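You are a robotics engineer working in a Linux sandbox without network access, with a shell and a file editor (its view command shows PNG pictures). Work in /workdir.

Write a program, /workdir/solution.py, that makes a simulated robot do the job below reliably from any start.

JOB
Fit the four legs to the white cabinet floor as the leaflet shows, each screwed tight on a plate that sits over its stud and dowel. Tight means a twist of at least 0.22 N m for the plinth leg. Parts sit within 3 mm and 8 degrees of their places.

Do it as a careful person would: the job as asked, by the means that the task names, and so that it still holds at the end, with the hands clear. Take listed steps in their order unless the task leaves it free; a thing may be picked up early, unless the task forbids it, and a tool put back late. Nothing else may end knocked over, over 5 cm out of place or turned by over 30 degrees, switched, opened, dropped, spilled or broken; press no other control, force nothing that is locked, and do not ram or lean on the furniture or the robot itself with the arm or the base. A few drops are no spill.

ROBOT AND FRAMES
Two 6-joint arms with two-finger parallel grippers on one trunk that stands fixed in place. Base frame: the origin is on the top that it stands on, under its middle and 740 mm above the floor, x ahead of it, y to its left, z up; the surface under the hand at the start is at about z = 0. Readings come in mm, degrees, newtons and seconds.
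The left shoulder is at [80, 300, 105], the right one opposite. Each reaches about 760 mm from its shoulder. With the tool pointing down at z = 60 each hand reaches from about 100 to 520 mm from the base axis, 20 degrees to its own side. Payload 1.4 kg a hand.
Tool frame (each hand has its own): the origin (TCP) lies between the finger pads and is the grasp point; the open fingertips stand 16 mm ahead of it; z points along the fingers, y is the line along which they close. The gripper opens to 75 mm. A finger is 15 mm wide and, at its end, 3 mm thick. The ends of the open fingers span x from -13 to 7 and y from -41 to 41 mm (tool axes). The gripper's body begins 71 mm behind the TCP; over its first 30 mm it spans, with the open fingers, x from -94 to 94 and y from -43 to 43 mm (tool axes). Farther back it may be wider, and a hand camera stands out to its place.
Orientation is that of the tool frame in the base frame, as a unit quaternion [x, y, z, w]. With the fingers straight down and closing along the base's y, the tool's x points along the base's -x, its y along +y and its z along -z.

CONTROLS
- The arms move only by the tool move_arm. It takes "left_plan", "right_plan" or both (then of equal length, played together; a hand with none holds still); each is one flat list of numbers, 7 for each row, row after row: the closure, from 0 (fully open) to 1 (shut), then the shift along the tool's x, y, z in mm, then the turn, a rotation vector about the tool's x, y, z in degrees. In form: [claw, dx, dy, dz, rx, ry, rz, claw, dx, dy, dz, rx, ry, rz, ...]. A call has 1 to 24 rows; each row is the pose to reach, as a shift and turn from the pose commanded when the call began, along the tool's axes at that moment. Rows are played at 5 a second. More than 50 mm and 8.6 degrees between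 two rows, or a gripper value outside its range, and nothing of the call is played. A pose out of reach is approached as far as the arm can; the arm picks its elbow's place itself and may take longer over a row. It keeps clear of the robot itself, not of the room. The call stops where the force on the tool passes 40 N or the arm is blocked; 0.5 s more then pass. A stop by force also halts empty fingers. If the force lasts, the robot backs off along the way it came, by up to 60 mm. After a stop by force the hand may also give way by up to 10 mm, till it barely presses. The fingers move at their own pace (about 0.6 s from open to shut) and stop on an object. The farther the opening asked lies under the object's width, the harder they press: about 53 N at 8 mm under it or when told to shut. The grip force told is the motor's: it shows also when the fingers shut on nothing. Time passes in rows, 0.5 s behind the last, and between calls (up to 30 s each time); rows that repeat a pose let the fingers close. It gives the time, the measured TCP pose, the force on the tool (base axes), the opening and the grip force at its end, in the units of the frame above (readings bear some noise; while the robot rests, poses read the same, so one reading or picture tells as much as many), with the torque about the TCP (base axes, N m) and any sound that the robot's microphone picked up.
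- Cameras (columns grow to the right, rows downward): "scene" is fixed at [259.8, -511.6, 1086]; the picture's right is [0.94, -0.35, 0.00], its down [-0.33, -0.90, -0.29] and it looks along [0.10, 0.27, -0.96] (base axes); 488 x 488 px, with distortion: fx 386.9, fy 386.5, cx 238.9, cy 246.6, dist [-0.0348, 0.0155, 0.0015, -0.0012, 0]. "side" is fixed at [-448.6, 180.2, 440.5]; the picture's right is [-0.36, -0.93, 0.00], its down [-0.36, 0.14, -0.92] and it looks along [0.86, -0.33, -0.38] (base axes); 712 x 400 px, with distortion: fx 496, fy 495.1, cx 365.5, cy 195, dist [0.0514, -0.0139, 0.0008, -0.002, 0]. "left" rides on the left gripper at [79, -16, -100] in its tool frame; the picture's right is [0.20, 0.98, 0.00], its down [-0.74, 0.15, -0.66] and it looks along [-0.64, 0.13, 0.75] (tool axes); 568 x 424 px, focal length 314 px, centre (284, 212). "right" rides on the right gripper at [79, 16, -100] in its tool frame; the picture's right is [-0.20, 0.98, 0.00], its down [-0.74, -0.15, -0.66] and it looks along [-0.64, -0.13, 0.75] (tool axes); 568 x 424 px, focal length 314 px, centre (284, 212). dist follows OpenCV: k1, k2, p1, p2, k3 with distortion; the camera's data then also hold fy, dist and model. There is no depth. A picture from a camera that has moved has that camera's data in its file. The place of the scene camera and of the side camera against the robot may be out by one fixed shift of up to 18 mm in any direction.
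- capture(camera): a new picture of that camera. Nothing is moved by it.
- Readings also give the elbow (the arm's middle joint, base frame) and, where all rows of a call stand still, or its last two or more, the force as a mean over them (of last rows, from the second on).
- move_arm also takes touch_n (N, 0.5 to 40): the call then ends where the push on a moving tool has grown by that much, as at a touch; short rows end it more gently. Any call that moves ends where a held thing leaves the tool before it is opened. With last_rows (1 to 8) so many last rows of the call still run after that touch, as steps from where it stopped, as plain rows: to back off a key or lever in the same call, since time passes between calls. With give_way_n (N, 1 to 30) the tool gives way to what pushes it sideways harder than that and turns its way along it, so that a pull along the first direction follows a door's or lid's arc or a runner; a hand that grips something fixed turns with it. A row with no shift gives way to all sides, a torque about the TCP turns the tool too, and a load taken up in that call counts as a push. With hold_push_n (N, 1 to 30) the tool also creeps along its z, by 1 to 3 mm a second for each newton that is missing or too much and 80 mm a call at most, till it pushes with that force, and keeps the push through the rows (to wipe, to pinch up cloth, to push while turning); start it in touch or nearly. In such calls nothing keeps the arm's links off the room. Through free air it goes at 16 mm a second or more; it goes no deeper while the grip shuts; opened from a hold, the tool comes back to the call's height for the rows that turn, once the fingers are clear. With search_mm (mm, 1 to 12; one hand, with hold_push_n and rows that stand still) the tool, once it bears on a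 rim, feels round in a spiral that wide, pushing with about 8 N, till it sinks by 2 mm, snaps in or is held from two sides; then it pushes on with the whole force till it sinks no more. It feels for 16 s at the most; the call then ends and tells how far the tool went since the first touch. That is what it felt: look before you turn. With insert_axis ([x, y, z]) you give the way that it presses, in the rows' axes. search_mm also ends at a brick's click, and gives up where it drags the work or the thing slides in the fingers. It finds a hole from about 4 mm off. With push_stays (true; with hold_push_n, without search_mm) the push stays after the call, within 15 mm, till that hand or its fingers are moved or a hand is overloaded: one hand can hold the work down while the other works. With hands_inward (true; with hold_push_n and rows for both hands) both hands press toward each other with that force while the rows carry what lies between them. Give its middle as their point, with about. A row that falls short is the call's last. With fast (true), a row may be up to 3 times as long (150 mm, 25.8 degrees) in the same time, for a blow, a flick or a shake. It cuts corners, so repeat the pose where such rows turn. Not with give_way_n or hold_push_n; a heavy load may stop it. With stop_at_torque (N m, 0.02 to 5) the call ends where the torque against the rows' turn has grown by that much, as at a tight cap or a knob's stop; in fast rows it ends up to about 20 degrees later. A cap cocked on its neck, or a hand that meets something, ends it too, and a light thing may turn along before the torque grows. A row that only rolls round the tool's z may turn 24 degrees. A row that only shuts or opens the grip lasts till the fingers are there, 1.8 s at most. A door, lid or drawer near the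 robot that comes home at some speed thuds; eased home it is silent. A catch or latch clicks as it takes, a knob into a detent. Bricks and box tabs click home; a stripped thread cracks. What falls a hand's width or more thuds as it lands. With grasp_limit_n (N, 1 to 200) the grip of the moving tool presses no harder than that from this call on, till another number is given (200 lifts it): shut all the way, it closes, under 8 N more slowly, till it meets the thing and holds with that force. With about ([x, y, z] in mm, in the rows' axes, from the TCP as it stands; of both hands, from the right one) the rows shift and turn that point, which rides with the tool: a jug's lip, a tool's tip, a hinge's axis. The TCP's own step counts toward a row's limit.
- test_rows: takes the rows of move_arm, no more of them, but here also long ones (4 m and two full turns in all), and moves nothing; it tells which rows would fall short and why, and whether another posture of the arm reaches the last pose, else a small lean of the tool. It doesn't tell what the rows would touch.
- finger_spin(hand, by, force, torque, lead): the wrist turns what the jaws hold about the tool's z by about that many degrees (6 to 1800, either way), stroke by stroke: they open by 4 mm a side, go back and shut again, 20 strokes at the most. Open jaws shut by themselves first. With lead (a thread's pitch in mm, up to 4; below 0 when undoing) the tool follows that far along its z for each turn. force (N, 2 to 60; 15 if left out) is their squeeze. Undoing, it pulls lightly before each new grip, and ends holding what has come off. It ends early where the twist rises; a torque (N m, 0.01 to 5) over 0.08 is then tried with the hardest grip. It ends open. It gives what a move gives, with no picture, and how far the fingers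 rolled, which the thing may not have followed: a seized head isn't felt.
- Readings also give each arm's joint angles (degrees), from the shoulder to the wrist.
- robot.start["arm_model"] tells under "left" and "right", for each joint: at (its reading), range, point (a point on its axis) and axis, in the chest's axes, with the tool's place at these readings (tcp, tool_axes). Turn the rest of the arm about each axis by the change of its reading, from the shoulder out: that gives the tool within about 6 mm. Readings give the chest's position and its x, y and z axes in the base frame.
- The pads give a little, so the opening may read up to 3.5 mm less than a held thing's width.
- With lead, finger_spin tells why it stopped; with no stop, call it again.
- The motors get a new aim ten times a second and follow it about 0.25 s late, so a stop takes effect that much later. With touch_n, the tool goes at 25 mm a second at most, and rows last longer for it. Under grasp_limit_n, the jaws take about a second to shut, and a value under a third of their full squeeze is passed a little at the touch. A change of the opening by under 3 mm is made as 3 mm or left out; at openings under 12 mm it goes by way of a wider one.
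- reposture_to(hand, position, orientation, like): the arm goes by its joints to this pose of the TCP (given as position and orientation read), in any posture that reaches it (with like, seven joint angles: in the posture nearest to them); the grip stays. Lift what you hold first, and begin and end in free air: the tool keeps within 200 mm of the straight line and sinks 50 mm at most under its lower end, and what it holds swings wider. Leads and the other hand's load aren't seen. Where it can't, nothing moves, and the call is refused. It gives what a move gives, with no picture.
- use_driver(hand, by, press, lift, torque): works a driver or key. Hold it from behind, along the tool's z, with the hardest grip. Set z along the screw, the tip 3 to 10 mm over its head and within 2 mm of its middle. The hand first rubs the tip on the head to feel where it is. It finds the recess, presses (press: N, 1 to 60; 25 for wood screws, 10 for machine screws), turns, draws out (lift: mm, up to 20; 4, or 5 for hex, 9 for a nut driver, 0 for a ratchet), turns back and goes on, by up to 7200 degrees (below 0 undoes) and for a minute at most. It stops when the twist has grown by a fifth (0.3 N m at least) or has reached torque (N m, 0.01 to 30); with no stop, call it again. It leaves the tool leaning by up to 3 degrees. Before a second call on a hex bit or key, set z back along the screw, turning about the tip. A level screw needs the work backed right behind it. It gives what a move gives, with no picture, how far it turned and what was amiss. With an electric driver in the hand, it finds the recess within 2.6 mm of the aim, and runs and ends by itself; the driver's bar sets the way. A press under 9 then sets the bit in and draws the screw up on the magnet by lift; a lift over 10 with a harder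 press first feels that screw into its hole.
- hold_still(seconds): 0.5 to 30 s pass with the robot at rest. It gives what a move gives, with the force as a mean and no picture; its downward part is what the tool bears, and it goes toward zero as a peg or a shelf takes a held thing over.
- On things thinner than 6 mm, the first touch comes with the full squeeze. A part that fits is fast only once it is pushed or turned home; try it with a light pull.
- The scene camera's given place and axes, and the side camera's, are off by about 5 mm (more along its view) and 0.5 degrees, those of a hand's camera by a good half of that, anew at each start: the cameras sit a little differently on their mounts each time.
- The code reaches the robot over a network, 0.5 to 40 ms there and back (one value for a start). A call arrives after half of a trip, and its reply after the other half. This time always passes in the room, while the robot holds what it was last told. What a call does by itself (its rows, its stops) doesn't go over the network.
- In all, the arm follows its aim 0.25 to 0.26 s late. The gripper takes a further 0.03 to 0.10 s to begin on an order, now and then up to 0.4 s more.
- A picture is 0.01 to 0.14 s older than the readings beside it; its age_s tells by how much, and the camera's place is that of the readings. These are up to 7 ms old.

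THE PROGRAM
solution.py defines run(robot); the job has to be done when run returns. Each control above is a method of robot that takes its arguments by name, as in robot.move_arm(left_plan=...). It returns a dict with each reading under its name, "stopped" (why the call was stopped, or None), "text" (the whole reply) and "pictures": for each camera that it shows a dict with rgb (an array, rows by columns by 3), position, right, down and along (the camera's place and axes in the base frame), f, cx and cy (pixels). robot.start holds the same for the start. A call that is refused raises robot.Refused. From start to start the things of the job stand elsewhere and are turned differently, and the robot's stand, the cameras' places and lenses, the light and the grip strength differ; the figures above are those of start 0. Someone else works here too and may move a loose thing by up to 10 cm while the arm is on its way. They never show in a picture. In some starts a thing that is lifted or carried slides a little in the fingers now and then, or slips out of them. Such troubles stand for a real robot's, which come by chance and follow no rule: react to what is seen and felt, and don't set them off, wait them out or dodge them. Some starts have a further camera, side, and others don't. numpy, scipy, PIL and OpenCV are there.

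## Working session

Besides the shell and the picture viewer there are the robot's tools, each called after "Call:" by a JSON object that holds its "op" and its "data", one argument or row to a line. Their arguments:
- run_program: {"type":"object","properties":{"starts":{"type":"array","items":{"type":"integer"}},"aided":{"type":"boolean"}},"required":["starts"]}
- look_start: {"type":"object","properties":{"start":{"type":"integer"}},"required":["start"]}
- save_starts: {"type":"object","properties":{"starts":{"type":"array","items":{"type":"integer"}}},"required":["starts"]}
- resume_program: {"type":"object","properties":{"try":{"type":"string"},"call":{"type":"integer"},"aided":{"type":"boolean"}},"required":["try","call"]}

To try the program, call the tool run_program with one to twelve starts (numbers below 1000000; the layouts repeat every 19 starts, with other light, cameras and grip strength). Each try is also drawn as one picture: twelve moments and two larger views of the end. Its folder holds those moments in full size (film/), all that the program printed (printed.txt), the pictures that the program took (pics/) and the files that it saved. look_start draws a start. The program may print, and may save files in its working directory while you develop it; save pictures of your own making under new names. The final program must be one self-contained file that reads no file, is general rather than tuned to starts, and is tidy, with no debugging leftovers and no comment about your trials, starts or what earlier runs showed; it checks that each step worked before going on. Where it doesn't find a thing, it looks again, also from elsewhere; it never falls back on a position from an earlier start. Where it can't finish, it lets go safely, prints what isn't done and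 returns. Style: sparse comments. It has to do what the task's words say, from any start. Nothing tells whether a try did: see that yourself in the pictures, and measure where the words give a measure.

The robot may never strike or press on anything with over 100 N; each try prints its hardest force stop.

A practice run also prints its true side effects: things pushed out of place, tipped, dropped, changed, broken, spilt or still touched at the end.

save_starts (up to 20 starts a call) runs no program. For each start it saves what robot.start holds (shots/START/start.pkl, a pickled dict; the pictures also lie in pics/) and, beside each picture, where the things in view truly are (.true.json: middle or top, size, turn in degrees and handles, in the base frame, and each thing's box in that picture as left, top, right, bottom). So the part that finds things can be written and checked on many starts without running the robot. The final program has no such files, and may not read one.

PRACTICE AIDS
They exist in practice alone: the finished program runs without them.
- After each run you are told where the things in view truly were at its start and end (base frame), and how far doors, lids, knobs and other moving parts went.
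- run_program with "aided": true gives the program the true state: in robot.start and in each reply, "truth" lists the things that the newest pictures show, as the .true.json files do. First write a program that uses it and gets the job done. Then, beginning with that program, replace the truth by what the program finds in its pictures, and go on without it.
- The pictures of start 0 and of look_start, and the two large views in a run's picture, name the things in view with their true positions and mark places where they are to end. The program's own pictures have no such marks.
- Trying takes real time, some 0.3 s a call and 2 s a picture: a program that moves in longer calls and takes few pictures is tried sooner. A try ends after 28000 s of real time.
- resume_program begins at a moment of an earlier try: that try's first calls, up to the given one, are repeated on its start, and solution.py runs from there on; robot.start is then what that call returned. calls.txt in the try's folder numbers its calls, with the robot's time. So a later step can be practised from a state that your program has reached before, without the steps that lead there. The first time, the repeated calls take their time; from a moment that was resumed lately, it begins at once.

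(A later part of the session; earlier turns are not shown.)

View /workdir/v/a.png

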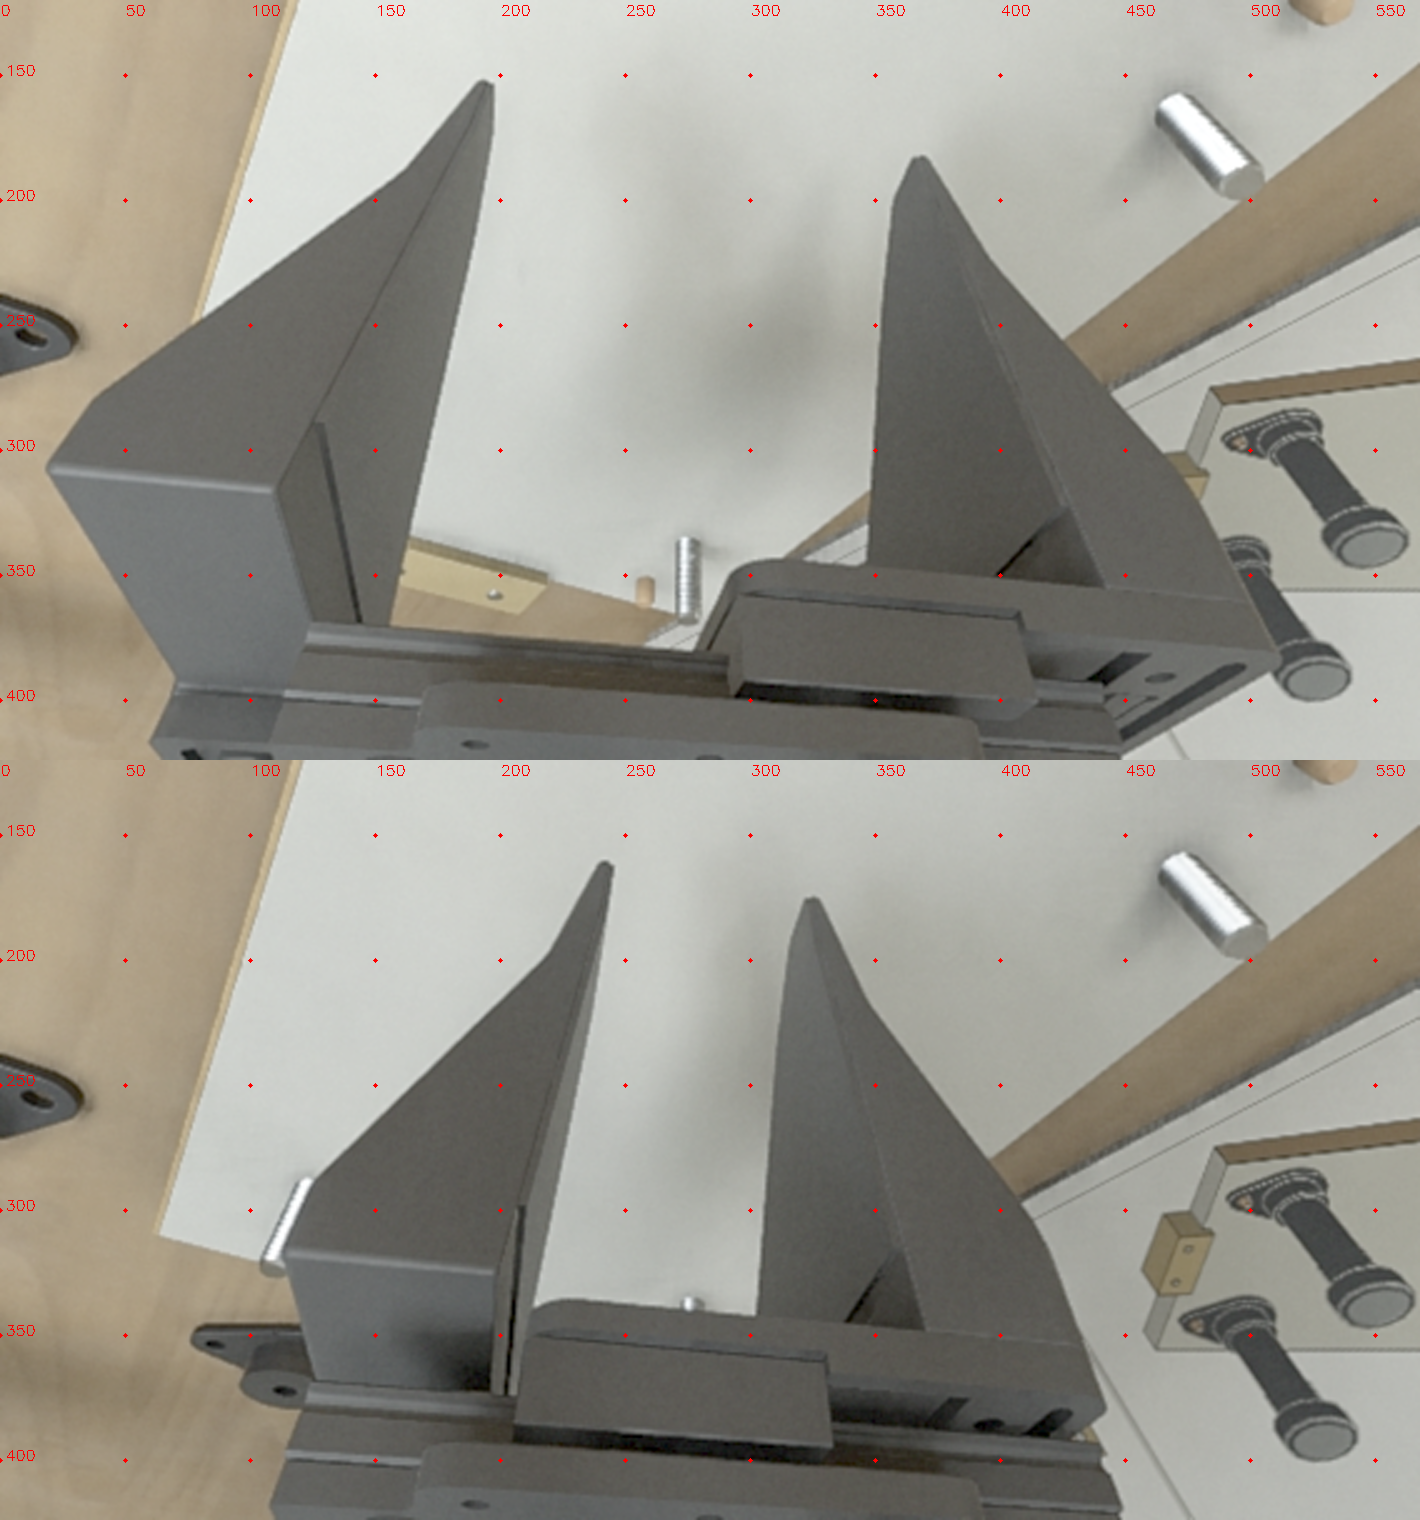

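```bash
cd /workdir && ls -la . src exp v runs && cat src/a_base.py
```

```text
.:
total 52
drwxr-xr-x  9 agent agent 4096 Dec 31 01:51 .
drwxr-xr-x 22 root  root  4096 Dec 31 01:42 ..
drwxr-xr-x  2 agent agent 4096 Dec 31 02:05 exp
-rw-r--r--  1 agent agent  809 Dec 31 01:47 k0.py
-rw-r--r--  1 agent agent  964 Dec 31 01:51 mont.py
drwxr-xr-x  2 agent agent 4096 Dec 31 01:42 pics
drwxr-xr-x  7 agent agent 4096 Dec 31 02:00 runs
drwxr-xr-x 41 agent agent 4096 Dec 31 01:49 shots
-rw-r--r--  1 agent agent 4485 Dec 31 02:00 solution.py
drwxr-xr-x  2 agent agent 4096 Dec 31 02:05 src
drwxr-xr-x  3 agent agent 4096 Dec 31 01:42 start0
drwxr-xr-x  2 agent agent 4096 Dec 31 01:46 v

exp:
total 187832
drwxr-xr-x 2 agent agent     4096 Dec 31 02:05 .
drwxr-xr-x 9 agent agent     4096 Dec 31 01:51 ..
-rw-r--r-- 1 agent agent 96097362 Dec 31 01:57 E.pkl
-rw-r--r-- 1 agent agent 96169187 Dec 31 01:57 E2.pkl
-rw-r--r-- 1 agent agent     3638 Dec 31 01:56 ba1.py
-rw-r--r-- 1 agent agent     1294 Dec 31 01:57 ba2.py
-rw-r--r-- 1 agent agent     3072 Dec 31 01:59 ba3.py
-rw-r--r-- 1 agent agent      440 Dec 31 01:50 chk.py
-rw-r--r-- 1 agent agent     1514 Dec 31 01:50 e1.py
-rw-r--r-- 1 agent agent      964 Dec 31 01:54 e2.py
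-rw-r--r-- 1 agent agent      726 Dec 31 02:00 e3.py
-rw-r--r-- 1 agent agent      926 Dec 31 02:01 fg.py
-rw-r--r-- 1 agent agent     2531 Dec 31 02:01 fg2.py
-rw-r--r-- 1 agent agent     2382 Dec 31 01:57 kc.py
-rw-r--r-- 1 agent agent     1639 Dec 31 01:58 kc2.py
-rw-r--r-- 1 agent agent      648 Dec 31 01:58 kc3.py
-rw-r--r-- 1 agent agent     1470 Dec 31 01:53 rect.py
-rw-r--r-- 1 agent agent     2659 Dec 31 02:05 t_scene.py
-rw-r--r-- 1 agent agent     2215 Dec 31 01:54 vis0.py

runs:
total 28
drwxr-xr-x 7 agent agent 4096 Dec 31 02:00 .
drwxr-xr-x 9 agent agent 4096 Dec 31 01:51 ..
drwxr-xr-x 4 agent agent 4096 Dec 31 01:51 003_start28
drwxr-xr-x 4 agent agent 4096 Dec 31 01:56 004_start28
drwxr-xr-x 4 agent agent 4096 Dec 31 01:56 004_start47
drwxr-xr-x 4 agent agent 4096 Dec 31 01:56 004_start9
drwxr-xr-x 4 agent agent 4096 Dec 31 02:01 005_start28

src:
total 40
drwxr-xr-x 2 agent agent  4096 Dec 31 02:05 .
drwxr-xr-x 9 agent agent  4096 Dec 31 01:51 ..
-rw-r--r-- 1 agent agent  8380 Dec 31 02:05 a_base.py
-rw-r--r-- 1 agent agent 15521 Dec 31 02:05 b_vision.py
-rw-r--r-- 1 agent agent  3759 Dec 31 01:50 kin0.py

v:
total 9208
drwxr-xr-x 2 agent agent    4096 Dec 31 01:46 .
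drwxr-xr-x 9 agent agent    4096 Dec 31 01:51 ..
-rw-r--r-- 1 agent agent 1837213 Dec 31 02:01 a.png
-rw-r--r-- 1 agent agent  436721 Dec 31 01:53 b.png
-rw-r--r-- 1 agent agent 4582330 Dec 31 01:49 m0.png
-rw-r--r-- 1 agent agent 2558399 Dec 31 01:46 m1.png
"""Fit four plates and four plinth legs to the cabinet floor. Lengths in mm, angles in radians."""
import math
from dataclasses import dataclass, field

import cv2
import numpy as np
from scipy.spatial.transform import Rotation

DEG = math.pi / 180
UP = np.array([0.0, 0.0, 1.0])


class Failed(Exception):
    """A step did not work."""


# ---------------------------------------------------------------- geometry

def spin(axis, angle):
    """Rotation matrices about a coordinate axis."""
    angle = np.asarray(angle, float)
    i, j = (axis + 1) % 3, (axis + 2) % 3
    R = np.zeros(angle.shape + (3, 3))
    R[..., axis, axis] = 1
    R[..., i, i] = R[..., j, j] = np.cos(angle)
    R[..., j, i] = np.sin(angle)
    R[..., i, j] = -np.sin(angle)
    return R


def frame(R=np.eye(3), p=(0, 0, 0)):
    R, p = np.asarray(R, float), np.asarray(p, float)
    M = np.zeros(np.broadcast_shapes(R.shape[:-2], p.shape[:-1]) + (4, 4))
    M[..., :3, :3], M[..., :3, 3], M[..., 3, 3] = R, p, 1
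    return M


def shift(*p):
    return frame(p=p)


def inv(M):
    return np.linalg.inv(M)


def apply(M, P):
    return np.asarray(P, float) @ np.swapaxes(M[..., :3, :3], -1, -2) + M[..., None, :3, 3]


def point(M, p):
    return M[..., :3, :3] @ np.asarray(p, float) + M[..., :3, 3]


def rotvec(R):
    return Rotation.from_matrix(R).as_rotvec()


def rotation(v):
    return Rotation.from_rotvec(v).as_matrix()


def moved(M, twist):
    """M shifted by twist[:3] and turned about its own origin by twist[3:], both in the outer axes."""
    return frame(rotation(twist[..., 3:]) @ M[..., :3, :3], M[..., :3, 3] + twist[..., :3])


def between(A, B):
    """The twist that takes A to B."""
    turn = rotvec(B[..., :3, :3] @ np.swapaxes(A[..., :3, :3], -1, -2))
    return np.concatenate([B[..., :3, 3] - A[..., :3, 3], turn], -1)


def spread(mm, degrees):
    return np.r_[np.broadcast_to(mm, 3), np.broadcast_to(degrees, 3) * DEG]


def norm(v):
    return np.linalg.norm(v, axis=-1)


def heading(v):
    return np.arctan2(v[..., 1], v[..., 0])


def grid(*axes):
    return np.stack(np.meshgrid(*axes, indexing="ij"), -1).reshape(-1, len(axes)).astype(float)


def ring(radius, z, x=0, y=0, n=36):
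    a = np.arange(n) * 2 * math.pi / n
    return np.c_[x + radius * np.cos(a), y + radius * np.sin(a), np.full(n, float(z))]


def turned(profile, x=0, y=0, n=36):
    return np.vstack([ring(r, z, x, y, n) for r, z in profile])


# ---------------------------------------------------------------- the parts

@dataclass
class Shape:
    """Convex solids, whose outline is darker than what lies around it, and rims (points, way to the brighter side)."""
    solids: list
    rims: object = None
    channel: int = 0
    trust: tuple = ()


def plate_rims(eye):
    hole, way = ring(5.35, 18, n=24), ring(1, 0, n=24)
    facing = way[:, :2] @ (eye[:2] - [TAIL, 0]) / max(norm(eye[:2] - [TAIL, 0]), 1)
    small = ring(4.55, 0, TAIL, n=24) + np.outer(facing > 0, [0, 0, 4])
    at_boss = small + (eye - small) * ((PLATE_HEIGHT - small[:, 2]) / (eye[2] - small[:, 2]))[:, None]
    seen = (np.abs(facing) > 0.55) & (norm(at_boss[:, :2]) > 21)
    return np.r_[hole, small[seen]], np.r_[way, -way[seen]]


def rectangle_rim(half_x, half_y, step):
    points, ways = [], []
    for s in (1, -1):
        for x in np.arange(step / 2 - half_x, half_x, step):
            points.append((x, s * half_y, 0)), ways.append((0, -s, 0))
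        for y in np.arange(step / 2 - half_y, half_y, step):
            points.append((s * half_x, y, 0)), ways.append((-s, 0, 0))
    return np.array(points, float), np.array(ways, float)


def board_rims(eye):
    points, ways = rectangle_rim(110, 165, 5)
    way_to_eye = (eye - points) / norm(eye - points)[:, None]
    at_cleat = points + way_to_eye * (8 / np.maximum(way_to_eye[:, 2:], 0.2))
    clear = (np.abs(points[:, 0]) > 42) & (np.abs(at_cleat[:, 0]) > 40) | (np.abs(points[:, 1]) < 160)
    return points[clear], ways[clear]


BOARD_TOP, STUD_HEIGHT, PLATE_HEIGHT, TAIL = 18.0, 30.0, 18.0, 34.0
LEG_LENGTH, FOOT_AT = 85.0, 77.0
BOSS_WIDTH, FOOT_WIDTH, TUBE_WIDTH = 38.0, 48.0, 30.0
# The board's x points to the leaflet. A seat is the pose of a fitted plate, its tail over the dowel.
SEATS = [frame(spin(2, b * math.pi / 2), (72 * a, 112 * b, 0)) for a in (1, -1) for b in (1, -1)]
STUDS = [apply(S, turned([(4.95, 0), (4.95, 28.3), (3.3, STUD_HEIGHT)], n=16)) for S in SEATS]
DOWELS = [apply(S, turned([(3.9, 0), (3.9, 8.6), (2.9, 9.7)], TAIL, n=16)) for S in SEATS]
PLATE = Shape([np.r_[turned([(25.95, 0), (25.95, 3.8)]), turned([(11.05, 0), (11.05, 3.8)], TAIL)],
               turned([(19, 4), (19, 17.7)])], plate_rims)
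LEG = Shape([turned([(13.7, 0), (14.6, 1), (14.6, 46)]), turned([(15.2, 46), (15.2, 62), (14.6, 66)]),
             turned([(14.6, 66), (23.3, 71), (23.3, 83), (21.8, LEG_LENGTH)])], trust=(1, 0.4, 1))
LEAFLET_SIZE, LEAFLET_LEAN = (420.0, 305.0), 30 * DEG


def board_shape(bare=range(4)):
    solids = [DOWELS[i] for i in bare] + [STUDS[i] for i in bare]
    return Shape(solids, board_rims, 2, (1,) * len(bare) + (0.3,) * len(bare))


def plate_flat(xy, yaw, z=0.0):
    return frame(spin(2, yaw), (xy[0], xy[1], z))


def leg_lying(xy, yaw, z=0.0):
    """The leg's origin is at its threaded end and its z runs to the foot; xy is under its middle."""
    R = spin(2, yaw) @ spin(1, 82.5 * DEG)
    return frame(R, np.array([xy[0], xy[1], z + 20.3]) - R[:, 2] * LEG_LENGTH / 2)


# ---------------------------------------------------------------- the arm's geometry

SHOULDER = {"left": np.array([60.0, 300, 105]), "right": np.array([60.0, -300, 105])}
UPPER_ARM, FOREARM, FOREARM_BEND, WRIST_LINK = 264.03, math.hypot(60, 245), math.atan2(60, 245), 74.0
WRIST_TO_TCP = np.array([44, 0, 166.3])
LOWER = np.array([-148, -88, 2, -88, -88, -118]) * DEG
UPPER = np.array([148, 118, 175, 88, 88, 118]) * DEG


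def camera_mount(side):
    s = 1 if side == "left" else -1
    R = np.array([[0.2023 * s, -0.7386, -0.6431], [0.9793, 0.1525 * s, 0.133 * s], [0, -0.6567, 0.7541]])
    return frame(rotation(rotvec(R)), (78.68, -16.33 * s, -100.15))


def link_pitches(q):
    return q[..., 1], q[..., 1] + q[..., 2] - FOREARM_BEND, q[..., 1] + q[..., 2] + q[..., 3]


def skeleton(base, q):
    """Shoulder, elbow, the two wrist joints, and the tool's pose."""
    out = spin(2, q[..., 0])[..., 0]
    joints = [base + 20 * out]
    for length, pitch in zip((UPPER_ARM, FOREARM, WRIST_LINK), link_pitches(q)):
        joints.append(joints[-1] + length * (np.sin(pitch)[..., None] * out + np.cos(pitch)[..., None] * UP))
    R = spin(2, q[..., 0]) @ spin(1, pitch) @ spin(0, q[..., 4]) @ spin(2, q[..., 5])
    return joints, frame(R, joints[-1] + R @ WRIST_TO_TCP)


def forward(base, q):
    return skeleton(base, q)[1]


def inverse(base, M):
    """Joint angles for tool poses; the elbow's angle is negative where the pose is too far away."""
    wrist = point(M, -WRIST_TO_TCP) - base
    turn = heading(wrist)
    Q = spin(2, -turn) @ M[..., :3, :3]
    pitch = np.arctan2(Q[..., 0, 2], Q[..., 2, 2]) % (2 * math.pi)
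    side = -np.arcsin(np.clip(Q[..., 1, 2], -1, 1))
    X = spin(0, -side) @ spin(1, -pitch) @ Q
    r = norm(wrist[..., :2]) - 20 - WRIST_LINK * np.sin(pitch)
    z = wrist[..., 2] - WRIST_LINK * np.cos(pitch)
    k = (r * r + z * z - UPPER_ARM ** 2 - FOREARM ** 2) / (2 * UPPER_ARM * FOREARM)
    bend = np.arccos(np.clip(k, -1, 1))
    lean = np.arctan2(r, z) - np.arctan2(FOREARM * np.sin(bend), UPPER_ARM + FOREARM * np.cos(bend))
    elbow = bend + FOREARM_BEND
    return np.stack([turn, lean, np.where(k > 1, -k, elbow), pitch - lean - elbow, side, heading(X[..., 0])], -1)


def gravity_torques(q):
    a, b, c = (np.sin(p) for p in link_pitches(q))
    return np.stack([0 * a, 7.9 * a + 4.7 * b + 1.46 * c, 4.7 * b + 1.46 * c, 1.46 * c, 0 * a, 0 * a], -1)


def finger_solids(opening):
    """Three sections of each finger, tip first, in the tool's frame."""
    levels = [[(6.2, 0, 14.9), (6.2, 2.6, 14.9), (-5.4, 0, 14.9), (-5.4, 2.6, 14.9)],
              [(6.2, 0, -12.2), (6.2, 7.5, -12.2), (-27.6, 0, -12.2)],
              [(6.2, 0, -52), (6.2, 24.1, -52), (-54.9, 0, -52)],
              [(8, 0, -70), (8, 26, -70), (8, 26, -52), (-94, 0, -70), (-94, 26, -70)]]
    return [(np.array(levels[k] + levels[k + 1]) + (0, opening / 2, 0)) * (1, s, 1) for k in range(3) for s in (1, -1)]
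```

```bash
cd /workdir && cat src/b_vision.py && cat exp/t_scene.py && cat src/kin0.py && cat mont.py
```

```text
# ---------------------------------------------------------------- pictures

def sample(image, uv, outside=0):
    uv = np.asarray(uv, np.float32)
    flat = uv.reshape(-1, uv.shape[-2], 2)
    return cv2.remap(image, flat, None, cv2.INTER_LINEAR, borderValue=outside).reshape(uv.shape[:-1])


def hull(uv):
    """Indices of the convex outline's corners, and its edges' outward normals."""
    index = cv2.convexHull(uv.astype(np.float32), returnPoints=False)[:, 0]
    edge = np.roll(uv[index], -1, 0) - uv[index]
    normal = np.c_[edge[:, 1], -edge[:, 0]] / np.maximum(norm(edge), 1e-9)[:, None]
    return index, normal * np.sign(np.sum(normal * (uv[index] - uv[index].mean(0))))


def fill(mask, uv, value=1):
    corners = cv2.convexHull(np.clip(uv, -4000, 4000).astype(np.float32))
    cv2.fillConvexPoly(mask, np.round(corners * 16).astype(np.int32), value, shift=4)


def grown(mask, pixels):
    return cv2.dilate(mask, cv2.getStructuringElement(cv2.MORPH_ELLIPSE, (2 * pixels + 1, 2 * pixels + 1)))


@dataclass
class Fit:
    pose: np.ndarray
    match: float            # share of the visible outline that lies on an edge
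    seen: float             # share of the outline that is visible
    information: np.ndarray


class View:
    """A picture, where it was taken from, and which of its pixels are covered."""

    def __init__(self, picture, pose=None):
        self.rgb = picture["rgb"].astype(np.float32)
        self.focal = np.array([picture["f"], picture.get("fy", picture["f"])])
        self.centre = np.array([picture["cx"], picture["cy"]])
        self.dist = picture.get("dist")
        axes = np.array([picture["right"], picture["down"], picture["along"]], float).T
        self.pose = frame(rotation(rotvec(axes)), picture["position"]) if pose is None else pose
        self.covered = np.zeros(self.rgb.shape[:2], np.uint8)
        self.level = float(np.percentile(self.rgb[..., 0], 75))

    def local(self, P):
        return (P - self.pose[:3, 3]) @ self.pose[:3, :3]

    def project(self, P):
        X = self.local(P)
        xy = X[..., :2] / np.maximum(X[..., 2:], 5)
        if self.dist is not None:
            k1, k2, p1, p2 = self.dist[:4]
            x, y = xy[..., 0], xy[..., 1]
            r = np.minimum(x * x + y * y, 1.5)
            bend = np.stack([2 * p1 * x * y + p2 * (r + 2 * x * x), p1 * (r + 2 * y * y) + 2 * p2 * x * y], -1)
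            xy = xy * (1 + k1 * r + k2 * r * r)[..., None] + bend
        return xy * self.focal + self.centre

    def cover(self, solids, pixels):
        mask = np.zeros_like(self.covered)
        for P in solids:
            P = P[self.local(P)[:, 2] > 5]
            if len(P) > 2:
                fill(mask, self.project(P))
        self.covered = self.covered | grown(mask, pixels)

    def visible(self, P):
        uv = self.project(P)
        inside = ((uv > 2) & (uv < np.array(self.covered.shape[::-1]) - 3)).all(-1)
        return inside & (self.local(P)[..., 2] > 20) & (sample(self.covered, uv) == 0)

    def whiteness(self):
        red, blue = cv2.blur(self.rgb[..., 0], (3, 3)), cv2.blur(self.rgb[..., 2], (3, 3))
        ratio = blue / (red + 5)
        wood = np.percentile(ratio[red > 0.7 * self.level], 8)
        return np.clip((ratio - wood - 0.13) / 0.1, 0, 1) * np.clip((red / self.level - 0.55) / 0.2, 0, 1)

    def outline(self, shape, M):
        """Points on the shape's outline, the way from dark to bright across it in the picture, and their weights."""
        points, normals, weights, hulls = [np.zeros((0, 3))], [np.zeros((0, 2))], [np.zeros(0)], []
        for k, P in enumerate(shape.solids):
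            P = apply(M, P)
            if self.local(P)[:, 2].min() > 20:
                uv = self.project(P)
                index, normal = hull(uv)
                hulls.append((k, P[index], uv[index], normal))
        for k, P, uv, normal in hulls:
            run = np.r_[0, np.cumsum(norm(np.roll(uv, -1, 0) - uv))]
            at = np.arange(0, run[-1], np.clip(run[-1] / 50, 1.2, 3))
            i = np.searchsorted(run, at, "right") - 1
            X = P[i] + (np.roll(P, -1, 0) - P)[i] * ((at - run[i]) / np.diff(run)[i])[:, None]
            beyond, free = self.project(X) + 1.5 * normal[i], np.ones(len(X), bool)
            for other, _, corners, sides in hulls:
                if other != k:
                    free &= (beyond @ sides.T - np.sum(corners * sides, 1)).max(1) > 0.8
            points.append(X[free]), normals.append(normal[i][free])
            weights.append(np.full(free.sum(), shape.trust[k] if shape.trust else 1.0))
        if shape.rims:
            P, way = shape.rims(point(inv(M), self.pose[:3, 3]))
            uv = self.project(apply(M, P))
            along = self.project(apply(M, P + np.cross(way, UP))) - uv
            normal = np.c_[along[:, 1], -along[:, 0]] / np.maximum(norm(along), 1e-9)[:, None]
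            normal *= np.sign(np.sum(normal * (self.project(apply(M, P + way)) - uv), 1))[:, None]
            points.append(apply(M, P)), normals.append(normal), weights.append(np.ones(len(P)))
        return np.vstack(points), np.vstack(normals), np.concatenate(weights)

    def edges(self, channel, uv, normal, reach):
        """How far along its normal the nearest good edge lies from each point, and whether there is one."""
        image = np.ascontiguousarray(self.rgb[..., channel])
        t = np.arange(-reach - 1.5, reach + 1.6, 0.5)
        line = uv[:, None] + t[:, None] * normal[:, None]
        along = np.c_[-normal[:, 1], normal[:, 0]][:, None]
        profile = sum(sample(image, line + k * along, np.nan) for k in (-1, 0, 1)) / 3
        rise = np.nan_to_num(profile[:, 4:] - profile[:, :-4] + profile[:, 3:-1] - profile[:, 1:-3])
        rise[sample(self.covered, line[:, 2:-2]) > 0] = 0
        k = (rise * np.exp(-0.5 * (t[2:-2] / reach) ** 2))[:, 1:-1].argmax(1) + 1
        a, b, c = (rise[np.arange(len(k)), k + j] for j in (-1, 0, 1))
        offset = t[k + 2] + 0.25 * np.clip((a - c) / np.minimum(a - 2 * b + c, -1e-6), -2, 2)
        return offset, (b > 0.07 * self.level) & (b >= np.maximum(a, c) - 1)

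    def slopes(self, P, normal, pivot):
        """Pixels that each outline point moves along its normal per unit of a twist about the pivot."""
        X = self.local(P)
        n = normal * self.focal / X[:, 2:]
        g = np.c_[n, -np.sum(n * X[:, :2], 1) / X[:, 2]] @ self.pose[:3, :3].T
        return np.c_[g, np.cross(P - pivot, g)]

    def fit(self, shape, M, sigma, reaches=(8, 4, 2, 2), pivot=(0, 0, 0), prior=None):
        """Pull the shape's outline onto the picture's edges, staying within about sigma of the prior."""
        to_pivot, stiffness = shift(*pivot), np.diag(1 / sigma ** 2)
        prior, now = (M if prior is None else prior) @ to_pivot, M @ to_pivot
        for reach in reaches:
            P, normal, weight = self.outline(shape, now @ inv(to_pivot))
            seen = self.visible(P) if len(P) else np.zeros(0, bool)
            if seen.sum() < 12:
                return Fit(M, 0.0, 0.0, np.zeros((6, 6)))
            P, normal, weight = P[seen], normal[seen], weight[seen]
            offset, found = self.edges(shape.channel, self.project(P), normal, reach)
            J, pull, step = self.slopes(P, normal, now[:3, 3]), between(now, prior), np.zeros(6)
            for scale in (reach, reach / 2, reach / 4, reach / 4):
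                w = weight * found / (1 + ((offset - J @ step) / scale) ** 2) ** 2
                information = J.T @ (J * w[:, None])
                step = np.linalg.solve(information + stiffness, J.T @ (w * offset) + stiffness @ pull)
            now = moved(now, step)
        match = np.average(found & (np.abs(offset - J @ step) < 1), weights=weight)
        return Fit(now @ inv(to_pivot), float(match), float(seen.mean()), information)

    def align(self, image, inner, outer, M, sigma, rng, about=None, rounds=7, tries=500):
        """Search round M for the pose at which the image is high at the inner points and low at the outer ones."""
        about = M if about is None else about
        P, n = apply(inv(about) @ M, np.r_[inner, outer]), len(inner)
        mean, cov = np.zeros(6), np.eye(6)
        for _ in range(rounds):
            x = rng.multivariate_normal(mean, cov, tries)
            X = apply(moved(about, x * sigma), P)
            seen, value = self.visible(X), sample(image, self.project(X))
            seen = seen[:, :n] & seen[:, n:]
            score = np.sum((value[:, :n] - value[:, n:]) * seen, 1) / (seen.sum(1) + 0.05 * n)
            best = np.argsort(0.004 * np.sum(x * x, 1) - score)[:tries // 12]
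            mean, cov = x[best].mean(0), np.cov(x[best].T) * 1.5 + 1e-6 * np.eye(6)
        return moved(about, mean * sigma) @ inv(about) @ M, float(score[best].mean())


class Plan:
    """A picture laid out on a level plane, on a grid of square cells."""

    def __init__(self, view, low, high, z, cell):
        self.view, self.low, self.z, self.cell = view, np.asarray(low, float), z, cell
        size = np.ceil((np.asarray(high) - low) / cell).astype(int)
        self.xy = grid(*map(np.arange, size[::-1]))[:, ::-1].reshape(size[1], size[0], 2) * cell + low
        P = np.dstack([self.xy, np.full(self.xy.shape[:2], float(z))])
        self.uv, self.seen = view.project(P), view.visible(P)

    def take(self, image):
        step = np.median(norm(np.diff(self.uv, axis=1))[self.seen[:, 1:]]) if self.seen[:, 1:].any() else 1
        return sample(cv2.GaussianBlur(image, (0, 0), step / 2.5) if step > 1.5 else image, self.uv)

    def darkness(self):
        warm = self.take(2 * self.view.rgb[..., 0] - self.view.rgb[..., 2]) * self.seen
        smooth, size = cv2.GaussianBlur(warm, (0, 0), 5 / self.cell), np.ones((2 * int(40 / self.cell) + 1,) * 2)
        around = np.maximum(cv2.erode(cv2.dilate(smooth, size), size), 0.5 * self.view.level)
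        return np.where(self.seen, np.clip((0.72 - warm / around) / 0.3, 0, 1), 0.4).astype(np.float32)

    def stencil(self, solids, xy, half):
        """Weights that sum up the solids' shadow on the plane, less a band round it."""
        eye, mask = self.view.pose[:3, 3], np.zeros((2 * half + 1,) * 2, np.uint8)
        for P in solids:
            on_plane = eye + (P - eye) * ((self.z - eye[2]) / np.minimum(P[:, 2:] - eye[2], -1))
            fill(mask, (on_plane[:, :2] - xy) / self.cell + half)
        inside = 1 - grown(1 - mask, 1) / 2 - (1 - mask) / 2
        band = grown(mask, 3) - mask
        return (inside / max(inside.sum(), 1) - band / max(band.sum(), 1)).astype(np.float32)


@dataclass(eq=False)
class Part:
    kind: str
    pose: np.ndarray
    score: float = 1.0
    failures: int = 0
    avoid: list = field(default_factory=list)

    @property
    def shape(self):
        return PLATE if self.kind == "plate" else LEG

    @property
    def core(self):
        return (0, 0, 9) if self.kind == "plate" else (0, 0, LEG_LENGTH / 2)

    @property
    def middle(self):
        return point(self.pose, self.core)

    @property
    def upright(self):
        return self.pose[2, 2] > 0.9

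    def solids(self):
        return [apply(self.pose, P) for P in self.shape.solids]

    def spine(self):
        return apply(self.pose, [(0, 0, 9), (20, 0, 4)] if self.kind == "plate" else grid([0], [0], [10, 30, 50, 72]))

    def distance(self, other):
        return norm(self.spine()[:, None, :2] - other.spine()[None, :, :2]).min()


def refine(view, part, close, reaches):
    """Fit a part that rests on something; a close view also tells its height and tilt."""
    if not close:
        sigma = spread((15, 15, 0.5), (0.5, 0.5, 20))
    elif part.upright:
        sigma = spread((10, 10, 3), (1.5, 1.5, 15))
    else:
        sigma = spread((10, 10, 6), (10, 10, 15))
    return view.fit(part.shape, part.pose, sigma, reaches, part.core)


def find_parts(view, low, high, floor, close, cell=3.0, half=24, slack=9):
    """All plates and lying legs in a stretch of the bench; floor(xy) is the height that they rest on."""
    border = (half + slack) * cell
    plan = Plan(view, np.asarray(low) - border, np.asarray(high) + border, 14, cell)
    dark = plan.darkness()
    blob = cv2.GaussianBlur(dark, (0, 0), 9 / cell) - cv2.GaussianBlur(dark, (0, 0), 36 / cell)
    peaks = (blob > 0.22) & (blob >= cv2.dilate(blob, np.ones((11, 11)))) & plan.seen
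    edge, found = half + slack, []
    for row, col in np.argwhere(peaks[edge:-edge, edge:-edge]) + edge:
        window, xy = dark[row - edge:row + edge + 1, col - edge:col + edge + 1], plan.xy[row, col]
        for kind, place in (("plate", plate_flat), ("leg", leg_lying)):
            tried = []
            for yaw in np.arange(24) * 15 * DEG:
                stencil = plan.stencil(Part(kind, place(xy, yaw, floor(xy))).solids(), xy, half)
                _, score, _, at = cv2.minMaxLoc(cv2.matchTemplate(window, stencil, cv2.TM_CCORR))
                tried.append((score, place(xy + (np.array(at) - slack) * cell, yaw, floor(xy))))
            for k, (score, pose) in enumerate(tried):
                best_nearby = max(tried[(k + j) % 24][0] for j in range(-4, 5))
                if score >= max(best_nearby, max(t[0] for t in tried) - 0.08, 0.33):
                    fit = refine(view, Part(kind, pose), close, (10, 6, 3, 2, 2) if close else (3, 2, 1.5))
                    if fit.seen > 0.45 and fit.match > 0.45:
                        found.append(Part(kind, fit.pose, score * fit.match))
    parts = []
    for part in sorted(found, key=lambda p: -p.score):
        if all(part.distance(other) > 26 for other in parts):
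            parts.append(part)
    return parts


def find_board(view, rng):
    """The white rectangle on the bench, its x pointing away from the robot."""
    white = view.whiteness()
    plan = Plan(view, (-150, -900), (900, 900), BOARD_TOP, 6)
    seen, level = plan.seen.astype(np.float32), plan.take(white) * plan.seen
    x, y = np.meshgrid(*[np.arange(-40, 41) * plan.cell] * 2)
    best = (0, None)
    for yaw in np.arange(-90, 90, 3) * DEG:
        c, s = math.cos(yaw), math.sin(yaw)
        out = np.maximum(np.abs(c * x + s * y) - 110, np.abs(c * y - s * x) - 165)
        means = []
        for mask in (out < -40, (out < 0) & (out > -25), (out > 4) & (out < 28)):
            kernel = (mask / mask.sum()).astype(np.float32)
            means.append(cv2.filter2D(level, -1, kernel) / (cv2.filter2D(seen, -1, kernel) + 0.1))
        _, score, _, (col, row) = cv2.minMaxLoc(np.minimum(means[0], means[1]) - means[2])
        if score > best[0]:
            best = (score, frame(spin(2, yaw), np.r_[plan.xy[row, col], BOARD_TOP]))
    if best[0] < 0.5:
        return None
    fit = view.fit(board_shape(()), best[1], spread((20, 20, 0.01), (0.01, 0.01, 5)), (5, 3, 2, 1.5))
    return fit.pose if fit.match > 0.5 and fit.seen > 0.4 else None


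def leaflet_face(M):
    """The pose of the printed face, for a leaflet whose lower edge has its middle at M."""
    return M @ frame(spin(1, LEAFLET_LEAN - math.pi / 2)) @ shift(LEAFLET_SIZE[1] / 2, 0, 0)


def find_leaflet(view, board, rng):
    white = cv2.GaussianBlur(view.whiteness(), (0, 0), 1.5)
    rim, way = rectangle_rim(LEAFLET_SIZE[1] / 2, LEAFLET_SIZE[0] / 2, 12)
    inner, outer = (apply(leaflet_face(np.eye(4)), rim + d * way) for d in (6, -9))
    tries = [view.align(white, inner, outer, board @ shift(x, y, -BOARD_TOP), spread((25, 30, 0), (0, 0, 7)), rng)
             for x in (170, 230) for y in (-60, 0, 60)]
    return max(tries, key=lambda t: t[1])
import sys,pickle,json,time;sys.path.insert(0,'.')
exec(open('src/a_base.py').read()+open('src/b_vision.py').read())
from mont import mont
np.set_printoptions(precision=1,suppress=True,linewidth=170)
rng=np.random.default_rng(0)
def ball(c,r): return c+r*np.r_[turned([(.7,-.7),(1,0),(.7,.7)],n=8),[(0,0,1),(0,0,-1)]]
def robot_solids(s):
    out=[turned([(55,0),(55,120)]),turned([(25,120),(25,720)]),grid((-70,70),(-70,70),(680,780))]
    for h in SHOULDER:
        M=frame(Rotation.from_quat(s[h+'_orientation']).as_matrix(),s[h+'_position']);J,_=skeleton(SHOULDER[h],inverse(SHOULDER[h],M))
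        out+=[grid((-38,38),(-102,102),(-105,-100))+SHOULDER[h],np.r_[ball(SHOULDER[h]-[0,0,80],45),ball(J[0],50)]]+[np.r_[ball(a,r),ball(b,r)] for a,b,r in zip(J,J[1:],(50,50,60))]
        out+=[apply(M,P) for P in finger_solids(75)+[grid((-94,8),(-45,45),(-70,-170)),np.r_[ball(np.array([87,0,-109]),30),ball(np.array([0,0,-125]),20)]]]
    return out
ims=[]
for i in eval(sys.argv[1]):
    s=pickle.load(open(f'shots/{i}/start.pkl','rb'));v=View(s['pictures']['scene']);v.cover(robot_solids(s),4)
    t=time.time();B=find_board(v,rng);t1=time.time()
    if B is None: print(i,'no board');continue
    Lf,sc=find_leaflet(v,B,rng);t2=time.time()
    tr=json.load(open(f'shots/{i}/pics/000_scene.true.json'))['things']
    lf=[t for t in tr if t['name']=='leaflet'][0]
    face=apply(leaflet_face(Lf),grid((-152,152),(-210,210),[0]));v.cover([face],1)
    C=apply(B,grid((-400,330),(-620,620),[0]))
    P=find_parts(v,C.min(0)[:2],C.max(0)[:2],lambda xy:0,False);t3=time.time()
    P=[p for p in P if -400<point(inv(B),p.middle)[0]<400 and abs(point(inv(B),p.middle)[1])<680]
    msg=''
    for p in P:
        c=p.middle if p.kind=='leg' else point(p.pose,(9.5,0,9));t=min(tr,key=lambda t:norm(np.array(t['centre'][:2])-c[:2]))
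        yaw=heading(p.pose[:3,0])/DEG if p.kind=='plate' else heading(p.pose[:3,2])/DEG+90;dy=(yaw-t['yaw']+180)%360-180
        bad=norm(np.array(t['centre'][:2])-c[:2])>40 or abs(dy)>15 or (t['name']=='leg plate')!=(p.kind=='plate')
        msg+=f" {p.kind[0]}{p.score:.2f}"+(f"!({c[:2]},{dy:.0f})" if bad else '')
    print(i,B[:2,3],'%.1f'%(heading(B[:3,0])/DEG),'lf %.2f'%sc,point(inv(Lf),lf['centre'])[:2],'%.0f'%(heading(Lf[:3,0])/DEG-90-lf['yaw']),len(P),msg,np.diff([t,t1,t2,t3]) if 0 else '')
    im=s['pictures']['scene']['rgb'][:,:,::-1].copy();im[v.covered>0]//=2;im=cv2.resize(im,None,fx=2,fy=2)
    for sh,M in [(board_shape(),B)]+[(p.shape,p.pose) for p in P]:
        for u in v.project(v.outline(sh,M)[0]): cv2.circle(im,tuple((u*2+.5).astype(int)),1,(0,0,255),-1)
    ims.append(im)
mont(ims[:6],3,'v/a.png',.65,.8)
import math, time, pickle
import numpy as np, cv2
from scipy.spatial.transform import Rotation as Ro
np.set_printoptions(precision=2,suppress=True,linewidth=170)
D=math.pi/180
BASE={'left':np.array([60.,300,105]),'right':np.array([60.,-300,105])}
L1=264.03;L2=math.hypot(60,245);A2=math.atan2(60,245)
def Rx(a): c,s=math.cos(a),math.sin(a);return np.array([[1,0,0],[0,c,-s],[0,s,c]])
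def Ry(a): c,s=math.cos(a),math.sin(a);return np.array([[c,0,s],[0,1,0],[-s,0,c]])
def Rz(a): c,s=math.cos(a),math.sin(a);return np.array([[c,-s,0],[s,c,0],[0,0,1]])
def T(R,p):
    M=np.eye(4);M[:3,:3]=R;M[:3,3]=p;return M
def inv(M): return T(M[:3,:3].T,-M[:3,:3].T@M[:3,3])
def rv(R): return Ro.from_matrix(R).as_rotvec()
def ex(v): return Ro.from_rotvec(v).as_matrix()
def qread(h,r):
    j=np.array(r[h+'_joint angles'])*D
    s=1 if h=='right' else -1
    return np.array([s*j[0],j[1],j[3],j[4],s*(j[5]-90*D),s*j[6]])
def fk(h,q):
    Z=Rz(q[0]);a=q[1];b=a+q[2]-A2;c=a+q[2]+q[3]
    W=BASE[h]+Z@np.array([20+L1*math.sin(a)+L2*math.sin(b)+74*math.sin(c),0,L1*math.cos(a)+L2*math.cos(b)+74*math.cos(c)])
    R=Z@Ry(c)@Rx(q[4])@Rz(q[5])
    return T(R,W+R@np.array([44,0,166.3]))
LO=np.array([-148,-88,2,-88,-88,-118])*D;HI=np.array([148,118,175,88,88,118])*D
def ik(h,M,lim=True):
    R=M[:3,:3];W=M[:3,3]-R@np.array([44,0,166.3])-BASE[h]
    a1=math.atan2(W[1],W[0]);Q=Rz(-a1)@R;z=Q[:,2]
    c=math.atan2(z[0],z[2])%(2*math.pi);s=-math.asin(np.clip(z[1],-1,1))
    X=(Ry(c)@Rx(s)).T@Q;roll=math.atan2(X[1,0],X[0,0])
    r=math.hypot(W[0],W[1])-20-74*math.sin(c);zz=W[2]-74*math.cos(c)
    k=(r*r+zz*zz-L1*L1-L2*L2)/(2*L1*L2)
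    if abs(k)>1: return None
    e=math.acos(k);a=math.atan2(r,zz)-math.atan2(L2*math.sin(e),L1+L2*math.cos(e))
    q=np.array([a1,a,e+A2,c-a-e-A2,s,roll])
    if lim and ((q<LO).any() or (q>HI).any()): return None
    return q
def pose(h,r): return T(Ro.from_quat(r[h+'_orientation']).as_matrix(),r[h+'_position'])
def down(p,yaw=0,tilt=0):
    "yaw: heading of -x tool; tilt: fingers lean toward the heading"
    return T(Rz(yaw*D)@Ry((180-tilt)*D),p)
LOG=[]
class Arm:
    def __init__(s,robot,h):
        s.r=robot;s.h=h;s.last=robot.start;s.cmd=pose(h,s.last);s.claw=0
    def rows(s,poses,**kw):
        for i in range(0,len(poses),24):
            I=inv(s.cmd);plan=[]
            for M in poses[i:i+24]:
                d=I@M;plan+=[s.claw]+list(d[:3,3])+list(rv(d[:3,:3])/D)
            s.last=s.r.move_arm(**{s.h+'_plan':[float(x) for x in plan]},**kw)
            s.cmd=poses[i:i+24][-1]
            if s.last['stopped']: print('STOP',s.last['text']);break
        return s.last
    def line(s,M,step=30,ang=7,hold=0,**kw):
        A=s.cmd;w=rv(A[:3,:3].T@M[:3,:3]);d=M[:3,3]-A[:3,3]
        n=max(1,math.ceil(np.linalg.norm(d)/step),math.ceil(np.linalg.norm(w)/D/ang))
        return s.rows([T(A[:3,:3]@ex(w*k/n),A[:3,3]+d*k/n) for k in range(1,n+1)]+[M]*hold,**kw)
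    def joint(s,q1,hold=0):
        q0=ik(s.h,s.cmd,False)
        if np.ndim(q1)==2: q1=ik(s.h,q1); assert q1 is not None
        n=1
        while True:
            P=[fk(s.h,q0+(q1-q0)*k/n) for k in range(n+1)]
            if all(np.linalg.norm(a[:3,3]-b[:3,3])<45 and np.linalg.norm(rv(a[:3,:3].T@b[:3,:3]))<8*D for a,b in zip(P,P[1:])): break
            n+=1
        return s.rows(P[1:]+[P[-1]]*hold)
    def err(s):
        M=pose(s.h,s.last);return np.r_[M[:3,3]-s.cmd[:3,3],rv(M[:3,:3]@s.cmd[:3,:3].T)/D]
    def shot(s,name,cam=None):
        cam=cam or s.h
        r=s.r.capture(camera=cam);p=r['pictures'][cam]
        LOG.append(dict(name=name,cam=cam,h=s.h,pic=dict(p),r={k:v for k,v in s.last.items() if k!='pictures'},rc={k:v for k,v in r.items() if k!='pictures'},cmd=s.cmd.copy()))
        return p
def dump(): pickle.dump(LOG,open('log.pkl','wb'))
import sys,pickle,cv2,numpy as np
def mont(ims,cols,out,scale=1,gamma=1):
    h=max(i.shape[0] for i in ims);w=max(i.shape[1] for i in ims)
    ims=[cv2.copyMakeBorder(i,0,h-i.shape[0],0,w-i.shape[1],0) for i in ims]
    while len(ims)%cols: ims.append(np.zeros_like(ims[0]))
    m=np.vstack([np.hstack(ims[r:r+cols]) for r in range(0,len(ims),cols)])
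    if gamma!=1: m=(255*(m/255.)**gamma).astype(np.uint8)
    if scale!=1: m=cv2.resize(m,None,fx=scale,fy=scale,interpolation=cv2.INTER_CUBIC if scale>1 else cv2.INTER_AREA)
    cv2.imwrite(out,m)
if __name__=='__main__':
    L=pickle.load(open(sys.argv[1]+'/log.pkl','rb'))
    sel=eval(sys.argv[2]) if len(sys.argv)>2 else range(len(L))
    ims=[]
    for i in sel:
        im=L[i]['pic']['rgb'][:,:,::-1].copy();cv2.putText(im,f"{i} {L[i]['name']}",(5,20),0,.7,(0,255,255),2);ims.append(im)
    mont(ims,int(sys.argv[3]) if len(sys.argv)>3 else 3,'v/a.png',float(sys.argv[4]) if len(sys.argv)>4 else 1,0.75)
```

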